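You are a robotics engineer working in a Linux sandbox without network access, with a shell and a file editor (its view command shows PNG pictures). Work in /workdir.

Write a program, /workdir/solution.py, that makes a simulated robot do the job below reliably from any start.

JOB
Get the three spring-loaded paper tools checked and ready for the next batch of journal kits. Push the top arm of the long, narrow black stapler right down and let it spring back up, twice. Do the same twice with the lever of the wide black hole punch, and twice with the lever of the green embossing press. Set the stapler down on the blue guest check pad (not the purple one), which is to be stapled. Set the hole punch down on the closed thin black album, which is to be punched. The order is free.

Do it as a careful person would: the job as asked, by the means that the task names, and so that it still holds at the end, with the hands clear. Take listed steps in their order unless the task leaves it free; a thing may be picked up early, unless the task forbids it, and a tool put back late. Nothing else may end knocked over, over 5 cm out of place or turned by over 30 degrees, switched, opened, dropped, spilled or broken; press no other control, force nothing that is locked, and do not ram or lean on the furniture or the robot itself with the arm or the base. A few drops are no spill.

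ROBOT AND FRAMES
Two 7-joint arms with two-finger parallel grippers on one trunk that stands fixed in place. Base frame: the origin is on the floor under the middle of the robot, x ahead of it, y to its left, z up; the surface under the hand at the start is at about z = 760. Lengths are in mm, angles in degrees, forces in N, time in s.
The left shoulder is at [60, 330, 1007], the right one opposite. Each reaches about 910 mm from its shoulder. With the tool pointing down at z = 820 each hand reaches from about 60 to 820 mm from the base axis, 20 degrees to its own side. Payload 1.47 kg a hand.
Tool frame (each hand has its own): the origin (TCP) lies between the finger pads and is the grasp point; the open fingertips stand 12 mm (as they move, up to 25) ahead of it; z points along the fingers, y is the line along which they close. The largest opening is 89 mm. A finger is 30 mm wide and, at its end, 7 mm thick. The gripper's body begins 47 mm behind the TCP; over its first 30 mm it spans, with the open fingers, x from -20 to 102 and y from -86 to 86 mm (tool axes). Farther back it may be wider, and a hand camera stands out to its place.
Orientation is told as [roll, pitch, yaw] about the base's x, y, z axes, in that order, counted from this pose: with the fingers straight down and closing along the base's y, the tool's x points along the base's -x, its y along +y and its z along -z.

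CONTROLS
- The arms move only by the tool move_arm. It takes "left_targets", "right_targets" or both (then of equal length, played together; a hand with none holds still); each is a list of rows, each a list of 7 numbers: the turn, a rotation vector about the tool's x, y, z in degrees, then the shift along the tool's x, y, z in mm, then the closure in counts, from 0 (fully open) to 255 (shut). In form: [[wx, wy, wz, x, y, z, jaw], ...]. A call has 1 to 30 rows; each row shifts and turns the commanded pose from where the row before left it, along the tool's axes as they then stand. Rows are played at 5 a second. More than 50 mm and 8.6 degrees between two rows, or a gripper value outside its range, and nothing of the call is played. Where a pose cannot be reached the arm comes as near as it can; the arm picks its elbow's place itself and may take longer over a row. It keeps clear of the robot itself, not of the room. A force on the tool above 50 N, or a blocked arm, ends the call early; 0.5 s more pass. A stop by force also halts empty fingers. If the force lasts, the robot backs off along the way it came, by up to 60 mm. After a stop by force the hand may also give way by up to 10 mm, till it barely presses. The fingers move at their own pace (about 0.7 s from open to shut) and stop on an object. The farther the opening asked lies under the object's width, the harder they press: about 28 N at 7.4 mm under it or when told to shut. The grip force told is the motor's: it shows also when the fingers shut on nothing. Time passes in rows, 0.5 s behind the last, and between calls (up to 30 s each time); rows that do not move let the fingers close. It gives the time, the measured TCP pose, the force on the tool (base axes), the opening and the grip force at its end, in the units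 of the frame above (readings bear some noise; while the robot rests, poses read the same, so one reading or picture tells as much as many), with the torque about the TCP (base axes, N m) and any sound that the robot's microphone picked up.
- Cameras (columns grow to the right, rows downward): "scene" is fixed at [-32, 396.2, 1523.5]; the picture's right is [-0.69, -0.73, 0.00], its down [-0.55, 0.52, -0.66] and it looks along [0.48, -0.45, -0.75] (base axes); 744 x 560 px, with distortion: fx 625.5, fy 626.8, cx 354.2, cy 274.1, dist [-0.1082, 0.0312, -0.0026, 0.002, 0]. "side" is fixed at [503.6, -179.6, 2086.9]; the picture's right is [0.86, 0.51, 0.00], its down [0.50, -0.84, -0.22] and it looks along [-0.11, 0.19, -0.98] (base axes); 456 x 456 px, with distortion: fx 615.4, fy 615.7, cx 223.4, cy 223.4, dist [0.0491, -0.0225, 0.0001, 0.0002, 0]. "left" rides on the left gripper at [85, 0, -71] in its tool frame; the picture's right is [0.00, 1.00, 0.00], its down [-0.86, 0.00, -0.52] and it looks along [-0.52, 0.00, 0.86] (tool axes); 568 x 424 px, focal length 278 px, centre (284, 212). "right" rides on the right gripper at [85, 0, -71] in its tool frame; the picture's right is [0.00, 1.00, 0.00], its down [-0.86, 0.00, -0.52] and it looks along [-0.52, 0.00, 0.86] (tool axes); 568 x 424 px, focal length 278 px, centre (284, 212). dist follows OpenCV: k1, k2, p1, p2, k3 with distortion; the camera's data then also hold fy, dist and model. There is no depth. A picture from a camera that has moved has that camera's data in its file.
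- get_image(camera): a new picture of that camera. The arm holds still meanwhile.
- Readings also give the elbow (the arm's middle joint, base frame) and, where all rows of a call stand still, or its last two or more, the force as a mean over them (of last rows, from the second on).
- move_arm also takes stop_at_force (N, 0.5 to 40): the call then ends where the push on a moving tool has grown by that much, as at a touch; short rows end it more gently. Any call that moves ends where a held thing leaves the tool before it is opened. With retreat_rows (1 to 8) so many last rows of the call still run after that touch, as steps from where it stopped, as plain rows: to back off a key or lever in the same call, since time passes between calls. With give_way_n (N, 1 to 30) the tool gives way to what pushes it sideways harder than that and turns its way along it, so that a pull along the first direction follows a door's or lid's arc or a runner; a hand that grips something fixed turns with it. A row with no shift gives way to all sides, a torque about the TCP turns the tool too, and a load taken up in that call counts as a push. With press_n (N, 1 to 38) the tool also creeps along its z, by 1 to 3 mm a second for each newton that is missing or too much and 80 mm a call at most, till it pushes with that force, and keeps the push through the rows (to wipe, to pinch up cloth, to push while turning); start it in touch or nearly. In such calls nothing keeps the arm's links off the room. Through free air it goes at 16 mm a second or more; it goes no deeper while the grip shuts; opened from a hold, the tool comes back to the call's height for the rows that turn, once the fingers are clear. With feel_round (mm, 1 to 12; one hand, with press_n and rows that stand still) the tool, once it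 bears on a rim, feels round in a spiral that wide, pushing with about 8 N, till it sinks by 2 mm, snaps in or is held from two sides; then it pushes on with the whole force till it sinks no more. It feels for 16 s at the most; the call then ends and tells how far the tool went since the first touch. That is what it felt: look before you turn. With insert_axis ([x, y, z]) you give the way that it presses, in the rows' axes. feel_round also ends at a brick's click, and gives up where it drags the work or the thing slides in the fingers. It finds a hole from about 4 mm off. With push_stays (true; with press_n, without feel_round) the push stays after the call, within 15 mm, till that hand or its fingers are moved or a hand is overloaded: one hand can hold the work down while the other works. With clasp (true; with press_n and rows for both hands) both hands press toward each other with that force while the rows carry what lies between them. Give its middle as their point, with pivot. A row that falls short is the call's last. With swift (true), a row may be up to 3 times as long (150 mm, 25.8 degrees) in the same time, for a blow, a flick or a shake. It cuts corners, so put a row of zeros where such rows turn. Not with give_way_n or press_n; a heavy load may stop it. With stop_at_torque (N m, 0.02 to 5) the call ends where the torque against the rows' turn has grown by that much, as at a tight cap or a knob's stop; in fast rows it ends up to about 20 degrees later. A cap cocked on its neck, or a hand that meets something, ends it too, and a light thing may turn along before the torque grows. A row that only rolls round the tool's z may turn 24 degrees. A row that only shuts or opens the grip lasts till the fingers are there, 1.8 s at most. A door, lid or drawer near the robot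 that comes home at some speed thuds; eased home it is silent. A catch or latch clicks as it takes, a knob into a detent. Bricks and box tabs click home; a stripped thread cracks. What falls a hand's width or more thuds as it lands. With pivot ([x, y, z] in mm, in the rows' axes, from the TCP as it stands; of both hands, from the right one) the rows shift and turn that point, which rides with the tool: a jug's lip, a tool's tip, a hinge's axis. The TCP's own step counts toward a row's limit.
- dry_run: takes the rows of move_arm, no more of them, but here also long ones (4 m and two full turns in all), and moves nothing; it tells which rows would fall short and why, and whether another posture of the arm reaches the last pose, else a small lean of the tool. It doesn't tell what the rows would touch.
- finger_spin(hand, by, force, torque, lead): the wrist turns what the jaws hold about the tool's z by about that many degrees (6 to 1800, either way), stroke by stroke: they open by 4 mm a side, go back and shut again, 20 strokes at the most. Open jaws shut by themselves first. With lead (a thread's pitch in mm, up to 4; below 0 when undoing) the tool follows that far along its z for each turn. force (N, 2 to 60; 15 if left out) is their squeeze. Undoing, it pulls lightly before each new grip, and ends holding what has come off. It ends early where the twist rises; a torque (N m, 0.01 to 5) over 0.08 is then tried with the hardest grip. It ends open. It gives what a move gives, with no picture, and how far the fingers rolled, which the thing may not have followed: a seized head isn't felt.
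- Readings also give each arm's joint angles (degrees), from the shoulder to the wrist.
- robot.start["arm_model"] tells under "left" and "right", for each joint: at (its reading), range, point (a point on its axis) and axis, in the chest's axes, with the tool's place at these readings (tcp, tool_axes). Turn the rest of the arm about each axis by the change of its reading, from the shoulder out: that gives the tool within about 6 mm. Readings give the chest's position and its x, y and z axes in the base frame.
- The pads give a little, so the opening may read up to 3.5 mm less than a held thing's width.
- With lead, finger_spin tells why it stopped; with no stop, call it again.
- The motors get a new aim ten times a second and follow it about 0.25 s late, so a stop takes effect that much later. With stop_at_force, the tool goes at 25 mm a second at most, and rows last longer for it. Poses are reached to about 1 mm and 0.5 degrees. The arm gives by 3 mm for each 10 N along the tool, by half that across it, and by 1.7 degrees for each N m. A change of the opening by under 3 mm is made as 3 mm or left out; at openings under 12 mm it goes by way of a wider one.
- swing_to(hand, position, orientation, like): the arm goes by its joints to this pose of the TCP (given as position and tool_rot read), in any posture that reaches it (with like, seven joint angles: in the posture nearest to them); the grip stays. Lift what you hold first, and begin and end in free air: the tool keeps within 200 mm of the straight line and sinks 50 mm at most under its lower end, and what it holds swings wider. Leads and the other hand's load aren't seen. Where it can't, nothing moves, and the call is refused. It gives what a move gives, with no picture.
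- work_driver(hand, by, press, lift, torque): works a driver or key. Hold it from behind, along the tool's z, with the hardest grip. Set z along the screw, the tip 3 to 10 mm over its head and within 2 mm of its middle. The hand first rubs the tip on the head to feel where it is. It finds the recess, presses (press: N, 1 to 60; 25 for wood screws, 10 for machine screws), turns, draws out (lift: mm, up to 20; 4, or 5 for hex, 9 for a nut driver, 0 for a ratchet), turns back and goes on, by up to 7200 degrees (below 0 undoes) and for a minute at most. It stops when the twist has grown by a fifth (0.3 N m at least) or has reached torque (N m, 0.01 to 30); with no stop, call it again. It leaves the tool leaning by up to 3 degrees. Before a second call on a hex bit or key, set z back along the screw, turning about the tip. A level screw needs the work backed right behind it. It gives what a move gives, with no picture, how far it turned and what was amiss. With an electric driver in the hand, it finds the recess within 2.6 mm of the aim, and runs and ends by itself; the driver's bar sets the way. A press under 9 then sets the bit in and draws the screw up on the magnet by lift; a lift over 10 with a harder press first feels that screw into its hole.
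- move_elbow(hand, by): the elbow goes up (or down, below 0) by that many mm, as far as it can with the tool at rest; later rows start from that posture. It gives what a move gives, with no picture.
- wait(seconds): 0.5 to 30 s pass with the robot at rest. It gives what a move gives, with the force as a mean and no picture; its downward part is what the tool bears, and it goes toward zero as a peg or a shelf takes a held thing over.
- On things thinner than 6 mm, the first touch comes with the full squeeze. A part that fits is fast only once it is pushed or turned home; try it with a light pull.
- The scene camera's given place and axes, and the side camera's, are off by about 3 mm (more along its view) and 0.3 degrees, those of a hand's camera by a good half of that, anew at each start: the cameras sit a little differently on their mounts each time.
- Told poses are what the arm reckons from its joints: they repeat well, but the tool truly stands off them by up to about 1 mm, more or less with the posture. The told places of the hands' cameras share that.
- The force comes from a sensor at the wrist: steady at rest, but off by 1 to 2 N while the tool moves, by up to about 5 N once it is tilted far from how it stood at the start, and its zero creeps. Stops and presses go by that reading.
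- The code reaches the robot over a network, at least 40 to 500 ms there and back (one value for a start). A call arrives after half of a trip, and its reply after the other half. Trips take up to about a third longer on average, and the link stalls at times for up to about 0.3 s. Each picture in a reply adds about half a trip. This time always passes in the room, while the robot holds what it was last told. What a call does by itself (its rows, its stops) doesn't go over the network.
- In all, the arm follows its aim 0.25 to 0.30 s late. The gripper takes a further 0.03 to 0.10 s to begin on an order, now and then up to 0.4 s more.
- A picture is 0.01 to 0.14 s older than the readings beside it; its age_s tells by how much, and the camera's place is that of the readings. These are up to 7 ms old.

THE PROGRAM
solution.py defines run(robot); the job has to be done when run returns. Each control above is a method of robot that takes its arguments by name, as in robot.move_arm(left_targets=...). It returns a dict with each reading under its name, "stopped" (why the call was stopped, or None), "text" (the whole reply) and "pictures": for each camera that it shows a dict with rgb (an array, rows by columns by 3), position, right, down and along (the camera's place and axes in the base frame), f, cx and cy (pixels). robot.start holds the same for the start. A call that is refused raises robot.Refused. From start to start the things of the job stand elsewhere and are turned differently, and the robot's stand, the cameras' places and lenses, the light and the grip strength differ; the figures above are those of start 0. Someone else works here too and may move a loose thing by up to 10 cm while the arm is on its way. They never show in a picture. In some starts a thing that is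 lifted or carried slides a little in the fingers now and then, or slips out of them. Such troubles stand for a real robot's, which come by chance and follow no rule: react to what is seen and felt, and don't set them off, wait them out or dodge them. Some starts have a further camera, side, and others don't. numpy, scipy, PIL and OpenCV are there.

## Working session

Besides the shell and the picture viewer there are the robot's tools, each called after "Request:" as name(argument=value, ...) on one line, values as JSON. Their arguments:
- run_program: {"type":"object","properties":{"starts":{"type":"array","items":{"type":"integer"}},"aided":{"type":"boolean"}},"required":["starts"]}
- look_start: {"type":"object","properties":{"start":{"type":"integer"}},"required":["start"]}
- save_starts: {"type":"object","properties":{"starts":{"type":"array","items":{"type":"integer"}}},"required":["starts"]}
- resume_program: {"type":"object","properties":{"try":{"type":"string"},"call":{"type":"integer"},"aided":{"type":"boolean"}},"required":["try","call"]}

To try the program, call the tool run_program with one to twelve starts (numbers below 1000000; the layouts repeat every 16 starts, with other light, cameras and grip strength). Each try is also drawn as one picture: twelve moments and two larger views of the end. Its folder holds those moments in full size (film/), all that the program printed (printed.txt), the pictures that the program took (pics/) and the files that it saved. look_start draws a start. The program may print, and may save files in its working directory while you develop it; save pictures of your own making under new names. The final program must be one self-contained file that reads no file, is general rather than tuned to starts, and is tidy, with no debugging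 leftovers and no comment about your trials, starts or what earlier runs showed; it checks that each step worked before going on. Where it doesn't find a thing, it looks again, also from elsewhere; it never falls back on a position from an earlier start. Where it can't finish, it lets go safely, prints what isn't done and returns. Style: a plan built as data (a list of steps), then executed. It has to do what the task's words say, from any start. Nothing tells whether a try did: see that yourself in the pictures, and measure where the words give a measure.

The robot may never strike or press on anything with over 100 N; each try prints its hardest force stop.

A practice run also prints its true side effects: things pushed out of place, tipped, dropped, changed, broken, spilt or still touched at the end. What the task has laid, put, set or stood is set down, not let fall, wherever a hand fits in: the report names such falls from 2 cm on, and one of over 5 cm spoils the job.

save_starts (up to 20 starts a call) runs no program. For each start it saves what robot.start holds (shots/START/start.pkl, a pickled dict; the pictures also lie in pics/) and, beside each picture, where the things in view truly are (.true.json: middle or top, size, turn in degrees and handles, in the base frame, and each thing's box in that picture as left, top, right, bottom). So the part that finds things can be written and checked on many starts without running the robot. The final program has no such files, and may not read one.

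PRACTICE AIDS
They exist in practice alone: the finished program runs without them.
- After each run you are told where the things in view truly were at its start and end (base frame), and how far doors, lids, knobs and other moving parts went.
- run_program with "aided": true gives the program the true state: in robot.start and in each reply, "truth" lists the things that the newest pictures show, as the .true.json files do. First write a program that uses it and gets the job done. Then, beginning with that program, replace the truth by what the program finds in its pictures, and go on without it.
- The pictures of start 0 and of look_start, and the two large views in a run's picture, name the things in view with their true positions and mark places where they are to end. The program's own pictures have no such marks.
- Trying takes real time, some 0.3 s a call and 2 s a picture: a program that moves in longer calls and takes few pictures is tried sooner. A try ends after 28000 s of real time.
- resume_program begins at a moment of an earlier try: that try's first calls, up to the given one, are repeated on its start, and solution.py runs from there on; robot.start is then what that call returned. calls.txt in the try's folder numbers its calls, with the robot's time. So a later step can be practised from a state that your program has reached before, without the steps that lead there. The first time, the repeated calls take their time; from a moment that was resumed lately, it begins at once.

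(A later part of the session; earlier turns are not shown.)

```bash
cd /workdir; cat src/a_head.py src/b_things.py src/c_arm.py
```

```text
"""Work the stapler, the hole punch and the embossing press twice each, then set the
stapler on the blue guest check pad and the hole punch on the black album.

Things are found by fitting their outlines to the pictures, levers are pressed by feel,
and every step is checked before the next one begins.  Units: mm, degrees, N, s.
"""
import copy
import itertools
from dataclasses import dataclass, replace
from functools import cached_property

import cv2
import numpy as np
from scipy.ndimage import maximum_filter
from scipy.optimize import linprog
from scipy.spatial.transform import Rotation

DESK_Z = 760.0
DESK_AREA = ((200.0, 1020.0), (-560.0, 640.0))
WORK_AREA = ((200.0, 780.0), (-480.0, 620.0))      # where a hand can press straight down
JAW_SPAN = 88.8
HANDS = ("left", "right")
UP = np.array([0.0, 0.0, 1.0])
TOOL_DOWN = np.diag([-1.0, 1.0, -1.0])


class StepFailed(Exception):
    """An attempt at a step did not work."""


class OutOfReach(StepFailed):
    """The chosen hand or posture does not get there; another one may."""


# ---------------------------------------------------------------- geometry

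def turn(axis, degrees):
    cos, sin = np.cos(np.radians(degrees)), np.sin(np.radians(degrees))
    return np.array({"y": [[cos, 0, sin], [0, 1, 0], [-sin, 0, cos]],
                     "z": [[cos, -sin, 0], [sin, cos, 0], [0, 0, 1]]}[axis])


def wrap(degrees, period=360.0):
    return (degrees + period / 2) % period - period / 2


def bearing(vector):
    return float(np.degrees(np.arctan2(vector[1], vector[0])))


def tool_axes(heading, lean):
    """Tool axes with the camera toward `heading` and the fingers leaning that way."""
    return turn("z", heading) @ turn("y", -lean) @ turn("z", 180.0) @ TOOL_DOWN


def turn_between(axes, other):
    """The rotation vector, in the first axes and in degrees, that leads to the other."""
    return Rotation.from_matrix(axes.T @ other).as_rotvec(degrees=True)


def box(xs, ys, zs, corner=0.0):
    """Vertices of a box whose upright edges are rounded."""
    plan = []
    for quarter, (x, y) in enumerate(((1, 1), (0, 1), (0, 0), (1, 0))):
        for angle in np.radians(90.0 * quarter + np.array([0, 30, 60, 90] if corner else [0])):
            plan.append((xs[x] + corner * (np.cos(angle) + 1 - 2 * x),
                         ys[y] + corner * (np.sin(angle) + 1 - 2 * y)))
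    return np.array([(x, y, z) for x, y in plan for z in zs], float)


def mirrored(axis, *points):
    """The points together with their mirror images across the given axis."""
    points = np.array(points, float)
    return np.vstack([points, points * np.where(np.arange(3) == axis, -1, 1)])


def plane_grid(xs, ys, z):
    return np.stack(np.meshgrid(xs, ys, [z], indexing="ij"), -1)[:, :, 0]


@dataclass(frozen=True)
class Place:
    """Where a thing stands: the middle of its underside and its turn about the vertical."""
    x: float
    y: float
    z: float
    yaw: float
    slope: tuple = (0.0, 0.0)        # rise of the underside along the thing's x and y

    @cached_property
    def origin(self):
        return np.array([self.x, self.y, self.z])

    @cached_property
    def axes(self):
        return turn("z", self.yaw) @ Rotation.from_rotvec([self.slope[1], -self.slope[0], 0]).as_matrix()

    def to_base(self, points):
        return np.asarray(points, float) @ self.axes.T + self.origin

    def to_local(self, points):
        return (np.asarray(points, float) - self.origin) @ self.axes

    def distance(self, other):
        return float(np.hypot(self.x - other.x, self.y - other.y))


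# ---------------------------------------------------------------- the things

@dataclass(frozen=True, eq=False)
class Thing:
    """A thing in its own axes, with the origin in the middle of its underside."""
    name: str
    size: tuple          # length along x, length along y, height
    looks: tuple         # (tint, convex parts that stand out by this tint), the main one first
    colour: tuple        # (tint, value that rules the thing out, value that suits it fully)
    patch: tuple         # x range, y range and height of a level patch of that colour
    doubt: float         # the patch tells the thing's turn up to multiples of this angle
    period: float = 360.0
    rests_at: float = 0.0    # height of its underside above the desk
    area: tuple = WORK_AREA  # where it is sought first

    @property
    def shape(self):
        return self.looks[0][1]

    def parts(self, place):
        return [place.to_base(part) for part in self.shape]


GLOSSY_BLACK = (("dark", 0.2, 1.0), ("gaudy", 1.3, 0.8))

STAPLER = Thing(
    "stapler", (150.0, 38.0, 61.0),
    colour=GLOSSY_BLACK, patch=((-70, 70), (-17, 17), 45.0), doubt=180.0,
    looks=(("dark", (
        box((-75, 75), (-19, 19), (1, 8), corner=10),
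        box((38, 66), (-14, 14), (8, 33)),
        mirrored(1, (-69, 6, 49), (-69, 6, 56), (-62, 15, 47), (-62, 14, 57), (-55, 7, 61),
                 (-25, 17.5, 44), (-25, 17, 55), (-25, 7, 61), (15, 17.5, 38), (15, 17, 50),
                 (15, 7, 56), (66, 16, 30), (66, 15, 39), (64, 7, 44), (71, 6, 31), (71, 6, 39)),
    )),))

PUNCH = Thing(
    "hole punch", (115.0, 105.0, 76.0),
    colour=GLOSSY_BLACK, patch=((-56, 56), (-52, 52), 35.0), doubt=30.0,
    looks=(("dark", (
        box((-57, 57), (-52, 52), (1, 13.5), corner=10),
        box((-52, 52), (-1, 43.5), (14, 36.5), corner=4),
        mirrored(0, (53, 31, 36), (53, 28, 41), (53, 12, 53), (53, -2, 60), (53, -2, 55),
                 (25, 28, 42), (25, 12, 55), (25, -2, 63)),
        mirrored(0, (53, -2, 60), (53, -2, 55), (25, -2, 63), (53, -22, 67), (25, -22, 70),
                 (52, -44, 71), (52, -44, 66), (25, -47, 75), (25, -47, 68)),
    )),))

PRESS_PARTS = (
    box((-49, 49), (-74, 74), (1, 8)),
    box((-15, 15), (33, 67), (8, 42)),
    mirrored(0, (7, 55, 24), (7, 55, 35), (7, -35, 42), (7, -33, 53)),
    mirrored(0, (5, -26, 50), (5, -36, 50), (5, -31, 78), (5, -41, 76)),
    mirrored(0, (5, -33, 81), (5, -39, 73), (5, -71, 95), (5, -75, 84)))

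PRESS = Thing(
    "embossing press", (100.0, 150.0, 96.0),
    colour=(("green", 0.2, 0.9), ("dark", -0.8, 0.0)), patch=((-49, 49), (-74, 74), 8.0), doubt=180.0,
    looks=(("green", PRESS_PARTS), ("dark", PRESS_PARTS),
           ("brass", (box((-20, 20), (-51, -11), (10, 31), corner=20),))))

ALBUM = Thing(
    "black album", (125.0, 160.0, 12.0), period=180.0, area=DESK_AREA,
    colour=(("dark", 1.2, 2.2), ("gaudy", 1.5, 1.0)), patch=((-62, 62), (-80, 80), 12.0), doubt=90.0,
    looks=(("dark", (box((-62.5, 62.5), (-80, 80), (0, 12)),)),))

PAD = Thing(
    "blue guest check pad", (85.0, 170.0, 6.0), rests_at=8.0, area=DESK_AREA,
    colour=(("blue", 0.3, 1.2), ("pale", 0.0, 0.8)), patch=((-42, 42), (-67, 45), 6.0), doubt=90.0,
    looks=(("blue", (box((-42.5, 42.5), (-67, 45), (6,)),)),
           ("ink", (box((-37, 37), (59, 70), (6,)),)),
           ("pale", (box((-42.5, 42.5), (-85, 85), (6,)),))))

SUPPORTS = (ALBUM, PAD)
THINGS = (*SUPPORTS, PRESS, PUNCH, STAPLER)


def settled(thing, place, supports):
    """The place with the height and slope that the thing takes on the desk and these supports."""
    level = Place(place.x, place.y, DESK_Z + thing.rests_at, place.yaw)
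    sole = plane_grid(*(np.linspace(3 - size / 2, size / 2 - 3, 13) for size in thing.size[:2]), 0.0)
    sole = sole.reshape(-1, 3)
    ground = np.full(len(sole), level.z)
    for support, spot in supports.items():
        inside = np.abs(spot.to_local(level.to_base(sole))) < np.array(support.size) / 2 - 2
        ground[inside[:, 0] & inside[:, 1]] = spot.z + support.size[2]
    if np.ptp(ground) == 0:
        return replace(level, z=ground[0])
    z, *slope = linprog([1.0, 0.1, 0.1], A_ub=-np.c_[np.ones(len(sole)), sole[:, :2]], b_ub=-ground,
                        bounds=(None, None)).x
    return replace(level, z=z, slope=tuple(slope))



# ---------------------------------------------------------------- the arms

SWIVEL = np.array([0.0, 0.0, 1.0, 0.0, 0.4, 0.0, 0.0])      # joints best kept near zero
# The robot's own shoulder, middle post and other arm, as the left arm meets them: x, y, top, radius.
TRUNK_POSTS = ((60, 330, 1070, 65), (20, 0, 2000, 30), (50, -300, 1350, 90))


class ArmModel:
    """Forward and inverse kinematics of one arm, from the model that the robot tells."""

    def __init__(self, reading, hand):
        model = reading["arm_model"][hand]
        chest = np.array(reading["chest axes"], float).T
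        origin = np.array(reading["chest position"], float)
        self.zero = np.array(model["at"], float)
        self.low, self.high = np.array(model["range"], float).T
        self.points = np.array(model["point"], float) @ chest.T + origin
        axes = np.array(model["axis"], float) @ chest.T
        self.axes = axes / np.linalg.norm(axes, axis=1, keepdims=True)
        self.cross = np.array([np.cross(np.eye(3), axis) for axis in self.axes])
        self.cross_squared = self.cross @ self.cross
        self.tcp = chest @ np.array(model["tcp"], float) + origin
        self.tool = Rotation.from_matrix(chest @ np.array(model["tool_axes"], float).T).as_matrix()
        self.shoulder = self.points[0]
        self.posts = np.array(TRUNK_POSTS) * [1, np.sign(self.shoulder[1]), 1, 1]

    def forward(self, joints):
        """TCP, tool axes, and a point on and the direction of each joint's axis."""
        angles = np.radians(joints - self.zero)[:, None, None]
        turns = np.eye(3) + np.sin(angles) * self.cross + (1 - np.cos(angles)) * self.cross_squared
        rotation, shift = np.eye(3), np.zeros(3)
        points, axes = np.empty((7, 3)), np.empty((7, 3))
        for k in range(7):
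            points[k], axes[k] = rotation @ self.points[k] + shift, rotation @ self.axes[k]
            rotation = rotation @ turns[k]
            shift = points[k] - rotation @ self.points[k]
        return rotation @ self.tcp + shift, rotation @ self.tool, points, axes

    def inverse(self, pose, joints, rounds):
        """Joint angles for a pose, reached from the given ones, or None."""
        for done in range(rounds):
            tcp, tool, points, axes = self.forward(joints)
            error = np.append(pose[0] - tcp, 200 * Rotation.from_matrix(pose[1] @ tool.T).as_rotvec())
            if np.linalg.norm(error) < 1.0 and done >= rounds // 3:
                return joints
            jacobian = np.vstack([np.cross(axes, tcp - points).T, 200 * axes.T])
            solve = jacobian.T @ np.linalg.inv(jacobian @ jacobian.T + 100 * np.eye(6))
            wish = (np.maximum(self.low + 30 - joints, 0) - np.maximum(joints - self.high + 30, 0)
                    - 0.15 * SWIVEL * joints) * (0.3 if done < rounds // 2 else 0.0)
            step = np.degrees(solve @ error) + wish - solve @ (jacobian @ wish)
            joints = np.clip(joints + step / max(1.0, np.abs(step).max() / 25), self.low + 4, self.high - 4)
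        return None

    def strain(self, joints):
        """How awkward a posture is; infinite where the arm would meet the robot or the desk."""
        tcp, tool, points, _ = self.forward(joints)
        elbow, wrist = points[3], points[4]
        outer = np.array([tcp - 30 * tool[:, 2], tcp - 110 * tool[:, 2], tcp - 230 * tool[:, 2],
                          tcp + tool @ [65, 0, -80], wrist])
        room = np.inf
        for x, y, top, radius in self.posts:
            for point in (*outer, (elbow + wrist) / 2)[:6 if top > 1200 else 5]:
                room = min(room, np.hypot(np.hypot(point[0] - x, point[1] - y),
                                          max(point[2] - top, 0)) - radius - 55)
        stretch = np.linalg.norm(wrist - self.shoulder)
        if room < 15 or stretch > 643 or min(wrist[2], elbow[2]) < DESK_Z + 95:
            return np.inf
        margins = np.minimum(joints - self.low, self.high - joints)
        return float(2 * (np.maximum(1 - margins / 30, 0) ** 2).sum() + (SWIVEL * (joints / 120) ** 2).sum()
                     + max(1 - room / 90, 0) ** 2 + max((stretch - 590) / 40, 0) ** 2
                     + max((DESK_Z + 170 - wrist[2]) / 60, 0) ** 2)

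    def postures(self, pose):
        """The workable postures for a pose as (strain, joints), the easiest first."""
        aim = bearing(pose[0] - 200 * pose[1][:, 2] - self.shoulder)
        ready = [np.array([base, -10.0, 0, 100, 0, 70, 0]) for base in np.arange(-150.0, 151, 15)]
        ready = min(ready, key=lambda q: abs(wrap(bearing(self.forward(q)[0] - self.shoulder) - aim)))
        found = []
        for bend, roll in itertools.product((0, -70, 70), (-110, 0, 110)):
            joints = self.inverse(pose, ready + [0, 0, 0, 0, bend, 0, roll], 36)
            if joints is not None and all(np.abs(joints - other).max() > 40 for _, other in found):
                found.append((self.strain(joints), joints))
        return sorted((entry for entry in found if entry[0] < np.inf), key=lambda entry: entry[0])

    def follow(self, joints, poses):
        """The postures along a row of poses, or None if one of them is not workable."""
        track = []
        for pose in poses:
            joints = self.inverse(pose, joints, 9)
            if joints is None or self.strain(joints) == np.inf:
                return None
            track.append(joints)
        return track


def gripper_parts(width):
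    """Convex parts of a gripper in its tool axes: fingers and links first, then the rest."""
    half = width / 2
    tip = 24.0 - 12.0 * (width / JAW_SPAN) ** 2.5
    parts = []
    for side in (1, -1):
        flip = np.array([1, side, 1])
        parts.append(box((-16, 16), (half, half + 13), (tip - 40, tip)) * flip)
        parts.append(np.vstack([box((-14, 14), (half, half + 20), (tip - 40,)),
                                box((-14, 14), (max(half - 24, 0), half + 44), (tip - 72,))]) * flip)
    return parts + [box((-31, 31), (-52, 52), (-150, -46)),
                    box((-59, -31), (-20, 20), (-120, -80)),
                    box((70, 108), (-16, 16), (-98, -62))]


def told_pose(reading, hand):
    rotation = Rotation.from_euler("xyz", reading[hand + "_tool_rot"], degrees=True)
    return np.array(reading[hand + "_position"], float), rotation.as_matrix() @ TOOL_DOWN


def robot_parts(models, reading, camera):
    """Convex parts of the robot, in the base frame, that may hide things from a camera."""
    parts = []
    blob = np.vstack([np.eye(3), -np.eye(3), box((-.6, .6), (-.6, .6), (-.6, .6))])
    for hand, model in models.items():
        tcp, tool = told_pose(reading, hand)
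        gripper = gripper_parts(reading[hand + "_width"])
        if hand == camera:
            parts += [part @ tool.T + tcp for part in gripper[:4]]
            parts.append(box((-31, 31), (-52, 52), (-70, -46)) @ tool.T + tcp)
            continue
        parts += [part @ tool.T + tcp for part in gripper]
        points = model.forward(np.array(reading[hand + "_joint angles"]))[2]
        chain = [points[0], points[2], points[3], points[4], tcp - 250 * tool[:, 2],
                 tcp - 140 * tool[:, 2]]
        parts += [np.vstack([a + 65 * blob, b + 65 * blob]) for a, b in zip(chain, chain[1:])]
    return parts
```

```bash
cd /workdir; cat src/d_see.py
```

```text
# ---------------------------------------------------------------- seeing

class View:
    """One picture with its camera, its tints, and the part of it that nothing hides."""

    def __init__(self, picture, hiding_parts=()):
        self.position = np.array(picture["position"], float)
        self.axes = np.array([picture["right"], picture["down"], picture["along"]], float)
        self.focal = np.array([picture["f"], picture.get("fy", picture["f"])], float)
        self.centre = np.array([picture["cx"], picture["cy"]], float) - 0.5
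        self.distortion = picture.get("dist")
        rgb = cv2.GaussianBlur(np.asarray(picture["rgb"], np.float32), (0, 0), 0.7)
        self.clear = np.ones(rgb.shape[:2], np.float32)
        self.clear[self.silhouette(hiding_parts)] = 0
        light = np.log(rgb + 20.0)
        red, green, blue = np.moveaxis(light - self.desk_colour(light), 2, 0)
        brightest = np.maximum(np.maximum(red, green), blue)
        self.tints = {"dark": -brightest / 0.35,
                      "pale": brightest / 0.25,
                      "ink": -(red + green) / 0.3,
                      "green": (green - 0.7 * red - 0.3 * blue) / 0.12,
                      "brass": (red - blue) / 0.4,
                      "blue": (0.6 * green + 0.4 * blue - red) / 0.07,
                      "gaudy": np.hypot(red - green, blue - green) / 0.3}

    def desk_colour(self, light):
        """The commonest colour in the middle of the desk, to which all tints refer."""
        grid = plane_grid(np.arange(300.0, 850.0, 6.0), np.arange(-380.0, 450.0, 6.0), DESK_Z)
        colours, clear = self.sample(light, self.project(grid))
        colours = colours[clear] if clear.sum() > 100 else light[::4, ::4].reshape(-1, 3)
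        colour = np.median(colours, 0)
        for _ in range(3):
            away = np.abs(colours - colour).sum(1)
            colour = np.median(colours[away <= np.median(away)], 0)
        return colour

    def silhouette(self, parts):
        """The pixels on and just round some convex parts."""
        mask = np.zeros(self.clear.shape, np.uint8)
        for part in parts:
            part = part[(part - self.position) @ self.axes[2] > 10.0]
            if len(part) > 2:
                cv2.fillConvexPoly(mask, cv2.convexHull(self.project(part).astype(np.int32)), 1)
        return cv2.dilate(mask, np.ones((9, 9), np.uint8)) > 0

    def without(self, parts):
        """This view with all that these parts hide left out."""
        view = copy.copy(self)
        view.clear = self.clear * ~self.silhouette(parts)
        return view

    def against(self, black_parts):
        """This view with some black parts toned like the desk, so that what stands on them shows."""
        view, region, dark = copy.copy(self), self.silhouette(black_parts), self.tints["dark"]
        shades = dark[region & (self.clear > 0)]
        black = max(np.percentile(shades, 80), 3.0) if len(shades) else np.inf
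        relief = cv2.morphologyEx(np.minimum(dark, np.float32(black) - dark), cv2.MORPH_OPEN, np.ones((3, 3)))
        view.tints = {**self.tints, "dark": np.where(region, relief, dark)}
        return view

    def project(self, points):
        local = (points - self.position) @ self.axes.T
        flat = local[..., :2] / np.maximum(local[..., 2:], 1.0)
        if self.distortion is not None:
            k1, k2, p1, p2, k3 = self.distortion
            x, y = np.moveaxis(np.clip(flat, -0.9, 0.9), -1, 0)
            r2 = np.minimum(x * x + y * y, 1.0)
            flat = flat * (1 + r2 * (k1 + r2 * (k2 + r2 * k3)))[..., None] + np.stack(
                [2 * p1 * x * y + p2 * (r2 + 2 * x * x), 2 * p2 * x * y + p1 * (r2 + 2 * y * y)], -1)
        return flat * self.focal + self.centre

    def pixels_per_mm(self, point):
        return self.focal[0] / np.linalg.norm(point - self.position)

    def sample(self, image, pixels):
        """An image's values at a table of pixels, and which of these are in plain sight."""
        pixels = np.ascontiguousarray(pixels, np.float32)
        return (cv2.remap(image, pixels, None, cv2.INTER_LINEAR),
                cv2.remap(self.clear, pixels, None, cv2.INTER_LINEAR) > 0.99)

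    def likeness(self, thing, points):
        """How well a table of points has the thing's colour (0 to 1), and which are in sight."""
        pixels, likeness = self.project(points), 1.0
        for tint, none, full in thing.colour:
            values, clear = self.sample(self.tints[tint], pixels)
            likeness = likeness * np.clip((values - none) / (full - none), 0, 1)
        return likeness, clear

    def edge_maps(self, tint, slack):
        """For each of 16 outward directions: how clear an edge of the tint lies within `slack` pixels."""
        down, right = np.gradient(self.tints[tint])
        window, maps = np.ones((2 * int(np.clip(round(slack), 3, 10)) + 1,) * 2, np.uint8), []
        for angle in np.radians(np.arange(16) * 22.5):
            cos, sin = float(np.cos(angle)), float(np.sin(angle))
            fall, askew = -cos * right - sin * down, np.abs(cos * down - sin * right)
            maps.append(cv2.dilate(np.tanh(5 * (np.maximum(fall, -0.5 * fall) - askew)), window) - 0.2)
        return np.array(maps)

    def edges_at(self, maps, points, normals):
        """The edge maps' values for a table of points with a normal for each column, and which are in sight."""
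        pixels = self.project(points)
        direction = np.round(np.arctan2(normals[:, 1], normals[:, 0]) / np.radians(22.5)).astype(int) % 16
        columns, rows = np.moveaxis(np.clip(pixels + 0.5, 0, np.array(maps.shape[:0:-1]) - 1).astype(int), -1, 0)
        return maps[direction, rows, columns], self.sample(self.clear, pixels)[1]

    def outline(self, parts, place, spacing):
        """Points on the outline of some convex parts, their pixels and outward normals."""
        hulls = []
        for part in parts:
            points = place.to_base(part)
            pixels = self.project(points)
            order = cv2.convexHull(pixels.astype(np.float32), returnPoints=False)[:, 0]
            following = np.append(order[1:], order[0])
            edges = pixels[following] - pixels[order]
            lengths = np.linalg.norm(edges, axis=1) + 1e-9
            normals = edges[:, ::-1] * [1, -1] / lengths[:, None]
            hulls.append((points[order], points[following], lengths, normals,
                          (pixels[order] * normals).sum(1)))
        points, outward = [], []
        for begins, ends, lengths, normals, _ in hulls:
            walked = np.cumsum(lengths)
            marks = np.linspace(0, walked[-1], int(min(walked[-1] / spacing, 300)) + 2)[1:-1]
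            edge = np.searchsorted(walked, marks)
            rest = ((walked[edge] - marks) / lengths[edge])[:, None]
            points.append(rest * begins[edge] + (1 - rest) * ends[edge])
            outward.append(normals[edge])
        points, outward = np.vstack(points), np.vstack(outward)
        pixels = self.project(points)
        free = np.all([((pixels + 2.0 * outward) @ normals.T > offsets).any(1)
                       for *_, normals, offsets in hulls], 0)
        return points[free], pixels[free], outward[free]


@dataclass(frozen=True)
class Sighting:
    place: Place
    score: float       # 1 where the whole outline stands out and encloses the right colour


def improve(thing, place, views, reach):
    """The shift within `reach` mm, and the like turn, that best lays the outline on edges."""
    steps = np.linspace(-reach, reach, 9)
    moves = np.stack(np.meshgrid(steps, steps, steps[1:-1], indexing="ij"), -1).reshape(-1, 3)
    total, count, share = np.zeros(len(moves)), 1e-9, 0.0
    for view, (rank, (tint, parts)) in itertools.product(views, enumerate(thing.looks)):
        scale = view.pixels_per_mm(place.origin)
        points, pixels, normals = view.outline(parts, place, max(3.0, 0.5 * reach * scale))
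        if not len(points):
            continue
        pitch = max(0.35, reach * scale / 10)
        band = int(np.ceil(max(2.5, 2.5 * scale, 0.3 * reach * scale) / pitch))
        half = int(2.2 * reach * scale / pitch) + band + 1
        across = pitch * (np.arange(-half, half) + 0.5)[:, None] * normals[:, None]
        values, clear = view.sample(view.tints[tint], pixels[:, None] + across)
        seen = clear[:, half - band:half + band].all(1)
        share += seen.mean() if rank == 0 else 0.0
        if not seen.any():
            continue
        points, pixels, normals = points[seen], pixels[seen], normals[seen]
        sums = np.pad(np.cumsum(values[seen], 1), ((0, 0), (1, 0)))
        gaps = np.pad(np.cumsum(~clear[seen], 1), ((0, 0), (1, 0)))
        centres = np.arange(band, sums.shape[1] - band)
        broad, fine = ((2 * sums[:, centres] - sums[:, centres - wide] - sums[:, centres + wide]) / wide
                       for wide in (band, max(round(0.4 * band), 1)))
        edges = np.tanh(np.max([1.2 * broad, 2.5 * fine, -1.2 * fine], 0))    # a glinting rim counts too
        contrast = (1.2 * edges - 0.2) * (gaps[:, 2 * band:] == gaps[:, :-2 * band])
        shifted = points + np.stack(np.broadcast_arrays(
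            [1.0, 0, 0], [0, 1.0, 0], np.cross(UP, points - place.origin) * np.radians(1.0)))
        rates = ((view.project(shifted) - pixels) * normals).sum(-1)
        index = np.clip(moves @ rates / pitch + half - band, 0, contrast.shape[1] - 1)
        rows = np.broadcast_to(np.arange(len(points)), index.shape)
        total += cv2.remap(contrast.astype(np.float32), index.astype(np.float32),
                           rows.astype(np.float32), cv2.INTER_LINEAR).sum(1)
        count += len(points)
    best = int(np.argmax(total - 1e-4 * np.abs(moves).sum(1)))
    dx, dy, dyaw = moves[best]
    return Sighting(replace(place, x=place.x + dx, y=place.y + dy, yaw=wrap(place.yaw + dyaw)),
                    total[best] / count * min(1.0, share / (0.7 * np.sqrt(len(views)))))


def colour_factor(thing, views, dots):
    """For each row of dots: 1 where they have the thing's colour, down to 0.3 where they do not."""
    likeness, clear = map(np.array, zip(*(view.likeness(thing, dots) for view in views)))
    return np.minimum(1.0, 0.3 + (likeness * clear).sum((0, 2)) / np.maximum(clear.sum((0, 2)), 1))


def fit(thing, place, views, supports, reaches):
    """The thing's best place near a given one, scored by its outline and its colour."""
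    for reach in reaches:
        sighting = improve(thing, settled(thing, place, supports), views, reach)
        place = sighting.place
    xs, ys = (np.linspace(*ends, 12)[1:-1] for ends in thing.patch[:2])
    dots = place.to_base(plane_grid(xs, ys, thing.patch[2]).reshape(1, -1, 3))
    return Sighting(place, sighting.score * colour_factor(thing, views, dots)[0])


def scan(thing, views, edge_maps, spots, yaws):
    """Rough scores for the thing at each of these yaws and these spots, which lie close together."""
    middle, scores = spots.mean(0), np.zeros((len(yaws), len(spots)))
    core = np.linspace(-0.4, 0.4, 5) * min(thing.size[:2])
    colour = colour_factor(thing, views, spots[:, None] + plane_grid(core, core, thing.patch[2]).reshape(-1, 3))
    likely = colour > 0.45
    shifts = spots[likely, None] - middle
    for row, yaw in zip(scores, yaws if likely.any() else ()):
        total, share = 0.0, 0.0
        for view, maps in zip(views, edge_maps):
            points, _, normals = view.outline(thing.shape, Place(*middle, yaw), 14 * view.pixels_per_mm(middle))
            if len(points):
                edges, clear = view.edges_at(maps, points + shifts, normals)
                total, share = total + (edges * clear).mean(1), share + clear.mean(1)
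        row[likely] = total / np.maximum(share, 0.7 * np.sqrt(len(views)))
    return scores * colour


def guesses(thing, views, area, count=10):
    """The places of a coarse grid over the area where the thing's outline and colour show best."""
    grid = plane_grid(*(np.arange(low, high, 9.0) for low, high in area), DESK_Z + thing.rests_at)
    yaws, tile = np.arange(0.0, thing.period, 12.0), 16
    edge_maps = [view.edge_maps(thing.looks[0][0], 4.5 * view.pixels_per_mm(grid.mean((0, 1)))) for view in views]
    scores = np.zeros((len(yaws), *grid.shape[:2]))
    for i, j in itertools.product(*(range(0, size, tile) for size in grid.shape[:2])):
        part = scores[:, i:i + tile, j:j + tile]
        part[:] = scan(thing, views, edge_maps, grid[i:i + tile, j:j + tile].reshape(-1, 3), yaws).reshape(part.shape)
    nearby = maximum_filter(scores, 5, mode=("wrap", "nearest", "nearest"))
    peaks = sorted(map(tuple, np.argwhere((scores == nearby) & (scores > 0.05))), key=lambda peak: -scores[peak])
    return [Place(*grid[i, j], yaws[k]) for k, i, j in peaks[:count]]


def search(thing, views, area, supports, expected=None, favour=0.0):
    """Fits of the thing within the area; the one at the expected place gets a favour on its score."""
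    rough = sorted((fit(thing, place, views, supports, (12.0, 6.0)) for place in guesses(thing, views, area)),
                   key=lambda sighting: -sighting.score)
    sightings = [fit(thing, sighting.place, views, supports, (6.0, 2.5, 1.2)) for sighting in rough[:6]]
    if expected:
        sighting = fit(thing, expected, views, supports, (8.0, 3.0, 1.2))
        sightings.append(replace(sighting, score=sighting.score + favour))
    return sightings
```

```bash
cd /workdir; cat src/e_plan.py src/f_cell.py
```

```text
# ---------------------------------------------------------------- choosing hands, grips and ways

def dotted(parts):
    """Points spread over some convex parts."""
    dots = [share * part[:, None] + (1 - share) * part for part in parts for share in (0.25, 0.5)]
    return np.unique(np.round(np.vstack([dot.reshape(-1, 3) for dot in dots]) / 4), axis=0) * 4


def clearance(points, obstacles):
    """The least distance from some points to the parts of the given things."""
    least = np.inf
    for thing, place in obstacles.items():
        local = place.to_local(points)
        for part in thing.shape:
            outside = np.maximum(np.maximum(part.min(0) - local, local - part.max(0)), 0)
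            least = min(least, np.linalg.norm(outside, axis=-1).min())
    return least


def arm_is_clear(model, track, obstacles):
    """Whether wrist and forearm keep off the obstacles in all these postures."""
    spots = []
    for joints in track:
        tcp, tool, points, _ = model.forward(joints)
        spots += [tcp - 170 * tool[:, 2], tcp - 240 * tool[:, 2], points[4], 0.7 * points[4] + 0.3 * points[3]]
    return clearance(np.array(spots), obstacles) > 70


def line(start, end, step=40.0, twist=7.5):
    """Evenly spaced poses on the straight way from one pose to another, without the first."""
    rotation = turn_between(start[1], end[1])
    count = int(max(1, np.ceil(np.linalg.norm(end[0] - start[0]) / step),
                    np.ceil(np.linalg.norm(rotation) / twist)))
    return [(start[0] + share * (end[0] - start[0]),
             start[1] @ Rotation.from_rotvec(share * rotation, degrees=True).as_matrix())
            for share in np.arange(1, count + 1) / count]


def shifted(pose, shift):
    return pose[0] + shift, pose[1]


def overhead(pose):
    """The pose in free air, above a working pose, where swings begin and end."""
    return np.array([pose[0][0], pose[0][1], max(pose[0][2], DESK_Z + 220)]), pose[1]


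@dataclass(frozen=True)
class Grip:
    """A way to take a thing, in the thing's axes."""
    point: tuple         # of the TCP
    heading: float
    lean: float
    entry: tuple         # where the TCP comes from, counted from the point
    opening: float
    width: float         # what the opening reads when the thing is held
    cost: float
    roll: float = 0.0    # of the tool about its fingers

    @cached_property
    def axes(self):
        return tool_axes(self.heading, self.lean) @ turn("z", self.roll)

    def pose(self, place):
        return place.to_base(self.point), place.axes @ self.axes

    def entry_pose(self, place):
        return place.to_base(np.add(self.point, self.entry)), self.pose(place)[1]

    def hand_dots(self, width):
        """Points on the gripper, in the thing's axes."""
        return dotted(gripper_parts(width)) @ self.axes.T + self.point


def stapler_grips():
    """Across the top arm; a leaning hand reaches farther and holds nearer to its own end."""
    for heading, (lean, along, height, cost) in itertools.product(
            (0.0, 180.0), ((0, 0, 42, 0.3), (25, 4, 44, 0.0), (40, 14, 46, 0.3), (52, 24, 47, 0.8))):
        ahead = turn("z", heading)[:, 0]
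        yield Grip(tuple(height * UP - along * ahead), heading, lean,
                   tuple(65 * UP - 20 * ahead), opening=72.0, width=34.0, cost=cost)


def punch_grips():
    """From the front by the lever's plate, or from a side across the block under the lever."""
    for roll in (90.0, -90.0):
        yield Grip((0.0, -34.0, 68.5), 90.0, 76.0, (0.0, -52.0, 13.0), opening=34.0, width=8.0, cost=-1.0, roll=roll)
    finger, tip, floor, roof, side = 30.0, 22.0, 19.3, 57.0, 53.5
    for heading, (lean, cost) in itertools.product((0.0, 180.0), ((64, 0.0), (57, 0.3), (50, 0.9), (46, 1.8))):
        axes, ahead = tool_axes(heading, lean), turn("z", heading)[:, 0]
        depth = (roof - floor - finger / np.sin(np.radians(lean))) * np.tan(np.radians(lean))
        low_corner = np.array([0.0, 21.0, floor]) - (side - depth) * ahead
        yield Grip(tuple(low_corner + axes @ [finger / 2, 0, -tip]), heading, lean,
                   tuple(-(depth + finger * np.cos(np.radians(lean)) + 14) * ahead), opening=62.0, width=44.0, cost=cost)


@dataclass(frozen=True, eq=False)
class Load:
    """A thing that is to be carried."""
    thing: Thing
    grips: tuple
    weight: float
    turns: tuple         # (turn relative to what it is set on, cost)


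STAPLER_LOAD = Load(STAPLER, tuple(stapler_grips()), 2.4, tuple(
    (base + off, abs(off) / 8) for base in (90, -90) for off in (0, 8, -8)))
PUNCH_LOAD = Load(PUNCH, tuple(punch_grips()), 3.7, tuple(
    (base + off, abs(off) / 12) for base in (0, 90, 180, 270) for off in (0, 15, -15, 30, -30)))


def seat(support, place, angle):
    """The place of a thing that stands in the middle of a support."""
    return Place(place.x, place.y, place.z + support.size[2], wrap(place.yaw + angle))


def route(start, goal, height, via, spin):
    """Places along a level way at some height, from above the start to above the goal."""
    corners = np.array([(start.x, start.y), *via, (goal.x, goal.y)])
    walked = np.append(0, np.cumsum(np.linalg.norm(np.diff(corners, axis=0), axis=1) + 1e-6))
    count = int(max(walked[-1] / 22, abs(spin) / 6, 1)) + 1
    return [Place(*(np.interp(share * walked[-1], walked, corners[:, k]) for k in (0, 1)),
                  height, start.yaw + share * spin) for share in np.linspace(0, 1, count + 1)]


def routes(start, goal):
    """Ways from start to goal, the low and the short ones first."""
    low = max(start.z + 75 * np.hypot(*start.slope), goal.z) + 20
    middle = np.array([start.x + goal.x, start.y + goal.y]) / 2
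    across = turn("z", bearing(goal.origin - start.origin))[:2, 1]
    vias = [[]] + [[middle + off * across] for off in (50, -50, 100, -100, 160, -160)
                   if min(start.x, goal.x) < (middle + off * across)[0] < max(start.x, goal.x)]
    short = wrap(goal.yaw - start.yaw)
    for height, via in [(low, via) for via in vias] + [(DESK_Z + 85, []), (DESK_Z + 120, [])]:
        for spin in (short, short - np.copysign(360, short)):
            if abs(spin) < 270:
                yield route(start, goal, height, via, spin)


def clear_route(model, joints, load, grip, start, goal, obstacles):
    """The first way along which the arm gets the load past the obstacles, with its postures."""
    dots = np.vstack([grip.hand_dots(grip.width), dotted([box(
        *((-size / 2, size / 2) for size in load.thing.size[:2]), (0, load.thing.size[2]))])])
    for places in routes(start, goal):
        if clearance(np.vstack([place.to_base(dots) for place in places]), obstacles) < 15:
            continue
        track = model.follow(joints, [grip.pose(place) for place in (*places, goal)])
        if track and arm_is_clear(model, track, obstacles):
            return places, track
    return None, None


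@dataclass(frozen=True, eq=False)
class Carry:
    hand: str
    grip: Grip
    angle: float         # the load's turn relative to its support
    posture: np.ndarray  # of the arm overhead, before it goes down to the load
    cost: float


def hand_fits(grip, place, obstacles):
    """Whether the open hand gets to and from a grip without meeting an obstacle."""
    dots = grip.hand_dots(grip.opening)
    return clearance(np.vstack([place.to_base(dots + share * np.array(grip.entry))
                                for share in (0.0, 0.5, 1.0)]), obstacles) > 9


def plan_carries(models, load, start, goals, obstacles):
    """Workable ways to carry the load to one of the goals {angle: (place, cost)}, best first."""
    plans = []
    for (hand, model), grip in itertools.product(models.items(), load.grips):
        if not hand_fits(grip, start, obstacles):
            continue
        entry = grip.entry_pose(start)
        for strain, joints in model.postures(grip.pose(start))[:2]:
            way_in = model.follow(joints, [entry, *line(entry, overhead(entry), 70.0)])
            if not way_in or not arm_is_clear(model, [joints, *way_in], obstacles):
                continue
            for angle, (goal, cost) in goals.items():
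                tcp, tool = grip.pose(goal)
                sideways = abs(wrap(goal.yaw + grip.heading - bearing(tcp - model.shoulder)))
                if (np.linalg.norm(tcp - 247 * tool[:, 2] - model.shoulder) < 715
                        and hand_fits(grip, goal, obstacles)):
                    plans.append((strain + grip.cost + cost + (sideways / 90) ** 2,
                                  hand, grip, angle, joints, way_in[-1]))
    carries = []
    for cost, hand, grip, angle, joints, posture in sorted(plans, key=lambda plan: plan[0])[:60]:
        if len(carries) >= 3 and cost > carries[2].cost:
            break
        places, track = clear_route(models[hand], joints, load, grip, start, goals[angle][0], obstacles)
        if places:
            cost += max(map(models[hand].strain, track)) + 2.0 * (places[0].z > DESK_Z + 50)
            carries = sorted([*carries, Carry(hand, grip, angle, posture, cost)], key=lambda c: c.cost)
    return carries


# ---------------------------------------------------------------- the robot in its room

SAFE_Z = DESK_Z + 125        # fingertips above this height pass over all the things
GIVE = 0.45                  # mm by which the arm gives for each newton, at the least
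FOUND = 0.42                 # the least score that counts as a find

# Poses of the left hand as (position, heading, lean); the right hand takes their mirror images.
PARKED = ((380, 450, 1130), -50, 62)
LOOKOUTS = (((345, 190, 1140), 0, 38), ((560, 260, 1040), -25, 40), ((380, 170, 1030), 10, 20))


def side_pose(hand, position, heading, lean):
    side = 1 if hand == "left" else -1
    return np.array(position, float) * [1, side, 1], tool_axes(side * heading, lean)


class Cell:
    """The robot, its newest readings, and what is known of the things on the desk."""

    def __init__(self, robot):
        self.robot, self.reading = robot, robot.start
        self.models = {hand: ArmModel(robot.start, hand) for hand in HANDS}
        self.fixed_cameras = [name for name in robot.start["pictures"] if name not in HANDS]
        self.aims = {hand: self.pose(hand) for hand in HANDS}
        self.openings = dict.fromkeys(HANDS, JAW_SPAN)
        self.places = {}
        self.misses = {thing: [] for thing in THINGS}      # places where a thing turned out not to be
        self.located_at = None       # the readings at the last look over all things
        self.strokes = dict.fromkeys(THINGS, 0)

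    def pose(self, hand):
        return told_pose(self.reading, hand)

    def joints(self, hand):
        return np.array(self.reading[hand + "_joint angles"], float)

    def force(self, hand):
        return np.array(self.reading[hand + "_ft_force"], float)

    def push(self, hand):
        """The force with which the hand presses down."""
        return self.force(hand)[2]

    def width(self, hand):
        return self.reading[hand + "_width"]

    def rows(self, hand, poses):
        closure = int(round(255 * (1 - self.openings[hand] / JAW_SPAN)))
        poses = [self.aims[hand], *poses]
        return [[*map(float, turn_between(a[1], b[1])), *map(float, a[1].T @ (b[0] - a[0])), closure]
                for a, b in zip(poses, poses[1:])]

    def check_reach(self, hand, poses):
        if hand + " hand would fall short" in self.robot.dry_run(**{hand + "_targets": self.rows(hand, poses)}):
            raise OutOfReach(f"the {hand} arm would fall short")

    def move(self, hand, corners, guard=None, step=40.0, rest=0):
        """Go straight from pose to pose, then rest for some rows; returns why it stopped, or None."""
        poses = [self.aims[hand]]
        for corner in corners:
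            poses += line(poses[-1], corner, step)
        poses = poses[1:] + [poses[-1]] * rest
        options = {"stop_at_force": guard} if guard else {}
        for first in range(0, len(poses), 30):
            batch = poses[first:first + 30]
            self.reading = self.robot.move_arm(**{hand + "_targets": self.rows(hand, batch)}, **options)
            lag = np.linalg.norm(self.pose(hand)[0] - batch[-1][0])
            allowed = 5 + 1.2 * np.linalg.norm(self.force(hand))
            stopped = self.reading["stopped"] or ("the arm fell short" if lag > allowed else None)
            self.aims[hand] = self.pose(hand) if stopped else batch[-1]
            if stopped:
                return stopped
        return None

    def go(self, hand, corners, **options):
        """A move that has to run to its end."""
        stopped = self.move(hand, corners, **options)
        if stopped:
            raise StepFailed(f"the {hand} hand was stopped: {stopped}")

    def set_jaws(self, hand, opening):
        if opening != self.openings[hand]:
            self.openings[hand] = opening
            self.move(hand, [], rest=3)

    def rise(self, hand):
        """Go straight up into free air."""
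        above = overhead(self.aims[hand])
        if above[0][2] - self.aims[hand][0][2] > 5:
            self.move(hand, [above], step=25.0)

    def swing(self, hand, pose, posture):
        self.rise(hand)
        orientation = Rotation.from_matrix(pose[1] @ TOOL_DOWN).as_euler("xyz", degrees=True)
        try:
            self.reading = self.robot.swing_to(hand=hand, position=pose[0].tolist(),
                                               orientation=orientation.tolist(), like=posture.tolist())
        except self.robot.Refused as refusal:
            raise OutOfReach(f"the {hand} arm cannot swing there: {refusal}") from None
        self.aims[hand] = self.pose(hand)
        if self.reading["stopped"]:
            raise StepFailed(f"the {hand} arm was stopped: {self.reading['stopped']}")

    def station(self, hand, where):
        """Bring a hand to one of its standing poses in free air, if it can get there."""
        pose = side_pose(hand, *where)
        if np.linalg.norm(self.pose(hand)[0] - pose[0]) < 10:
            return
        for _, posture in self.models[hand].postures(pose):
            try:
                self.swing(hand, pose, posture)
            except StepFailed:
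                continue
            return self.set_jaws(hand, JAW_SPAN)

    def park(self, but=None):
        """Bring the hands out of the way, the one that is nearer to its place first."""
        for hand in sorted(HANDS, key=lambda h: np.linalg.norm(self.pose(h)[0] - side_pose(h, *PARKED)[0])):
            if hand != but:
                self.station(hand, PARKED)

    def bring_overhead(self, hand, pose, posture, opening):
        """Park the other hand and bring this one into free air above a working pose."""
        self.park(but=hand)
        self.swing(hand, overhead(pose), posture)
        self.set_jaws(hand, opening)

    def views(self, cameras):
        return [View(self.robot.get_image(camera=camera)["pictures"][camera],
                     robot_parts(self.models, self.reading, camera)) for camera in cameras]

    def obstacles(self, thing):
        """The other tall things with their places."""
        return {other: place for other, place in self.places.items()
                if other is not thing and other not in SUPPORTS}

    def supports(self, thing):
        """The flat things that this one could stand on, with their places."""
        return {other: place for other, place in self.places.items()
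                if other in SUPPORTS and thing not in SUPPORTS}

    def find(self, thing, views, area=None):
        """Look for a thing in an area, or else round its known place, and note where it is."""
        obstacles, supports = self.obstacles(thing), self.supports(thing)
        covers = [part for other, place in obstacles.items() for part in other.parts(place)]
        views = [view.without(covers) for view in views]
        if ALBUM in supports:
            views = [view.against(ALBUM.parts(supports[ALBUM])) for view in views]
        if area:
            sightings, misses = search(thing, views, area, supports), self.misses[thing]
        else:
            known, misses = self.places[thing], []
            covered = thing in SUPPORTS and any(known.distance(place) < 70 for place in obstacles.values())
            around = [(middle - 130, middle + 130) for middle in (known.x, known.y)]
            sightings = search(thing, views, around, supports, known, favour=0.22 if covered else 0.08)
        sightings = [sighting for sighting in sightings if sighting.score >= FOUND]
        if sightings:
            self.places[thing] = max(sightings, key=lambda sighting: sighting.score - 0.15 * sum(
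                sighting.place.distance(miss) < 40 for miss in misses)).place
        return bool(sightings)

    def forget(self, thing):
        """Give up a thing's place, so that it is sought anew."""
        self.misses[thing].append(self.places.pop(thing))

    def survey(self, wanted):
        """Seek the things whose places are unknown, from more and more lookouts."""
        views = []
        for lookout in LOOKOUTS:
            for hand in HANDS:
                self.station(hand, lookout)
            views += self.views(HANDS)
            if lookout is LOOKOUTS[0]:
                self.park()
                views += self.views([*self.fixed_cameras, *HANDS])
            for thing in THINGS:
                if thing not in self.places:
                    corners = [*np.transpose(thing.area), *(miss.origin[:2] + margin for miss in self.misses[thing]
                                                            for margin in (-70, 70))]
                    self.find(thing, views, list(zip(np.min(corners, 0), np.max(corners, 0))))
            if all(thing in self.places for thing in wanted):
                return
        missing = [thing.name for thing in wanted if thing not in self.places]
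        raise StepFailed("cannot find the " + " and the ".join(missing))

    def locate(self, *wanted):
        """With the hands parked, bring the places of all things up to date; the wanted ones must be found."""
        if self.places and self.located_at is not self.reading:
            self.park()
            views = self.views([*self.fixed_cameras, *HANDS])
            for thing in THINGS:
                if thing in self.places and not self.find(thing, views) and thing in wanted:
                    self.forget(thing)
        if not all(thing in self.places for thing in wanted):
            self.survey(wanted)
        self.located_at = self.reading

    def look_closely(self, hand, thing):
        """The thing's exact place from the hand's camera; fails if it is no longer there."""
        before = self.places[thing]
        if not self.find(thing, self.views([hand])):
            self.forget(thing)
            raise StepFailed(f"the {thing.name} is not to be seen from above")
        place = self.places[thing]
        if place.distance(before) > 20 or abs(wrap(place.yaw - before.yaw)) > 12:
            raise StepFailed(f"the {thing.name} is not where it was seen")
        return place
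```

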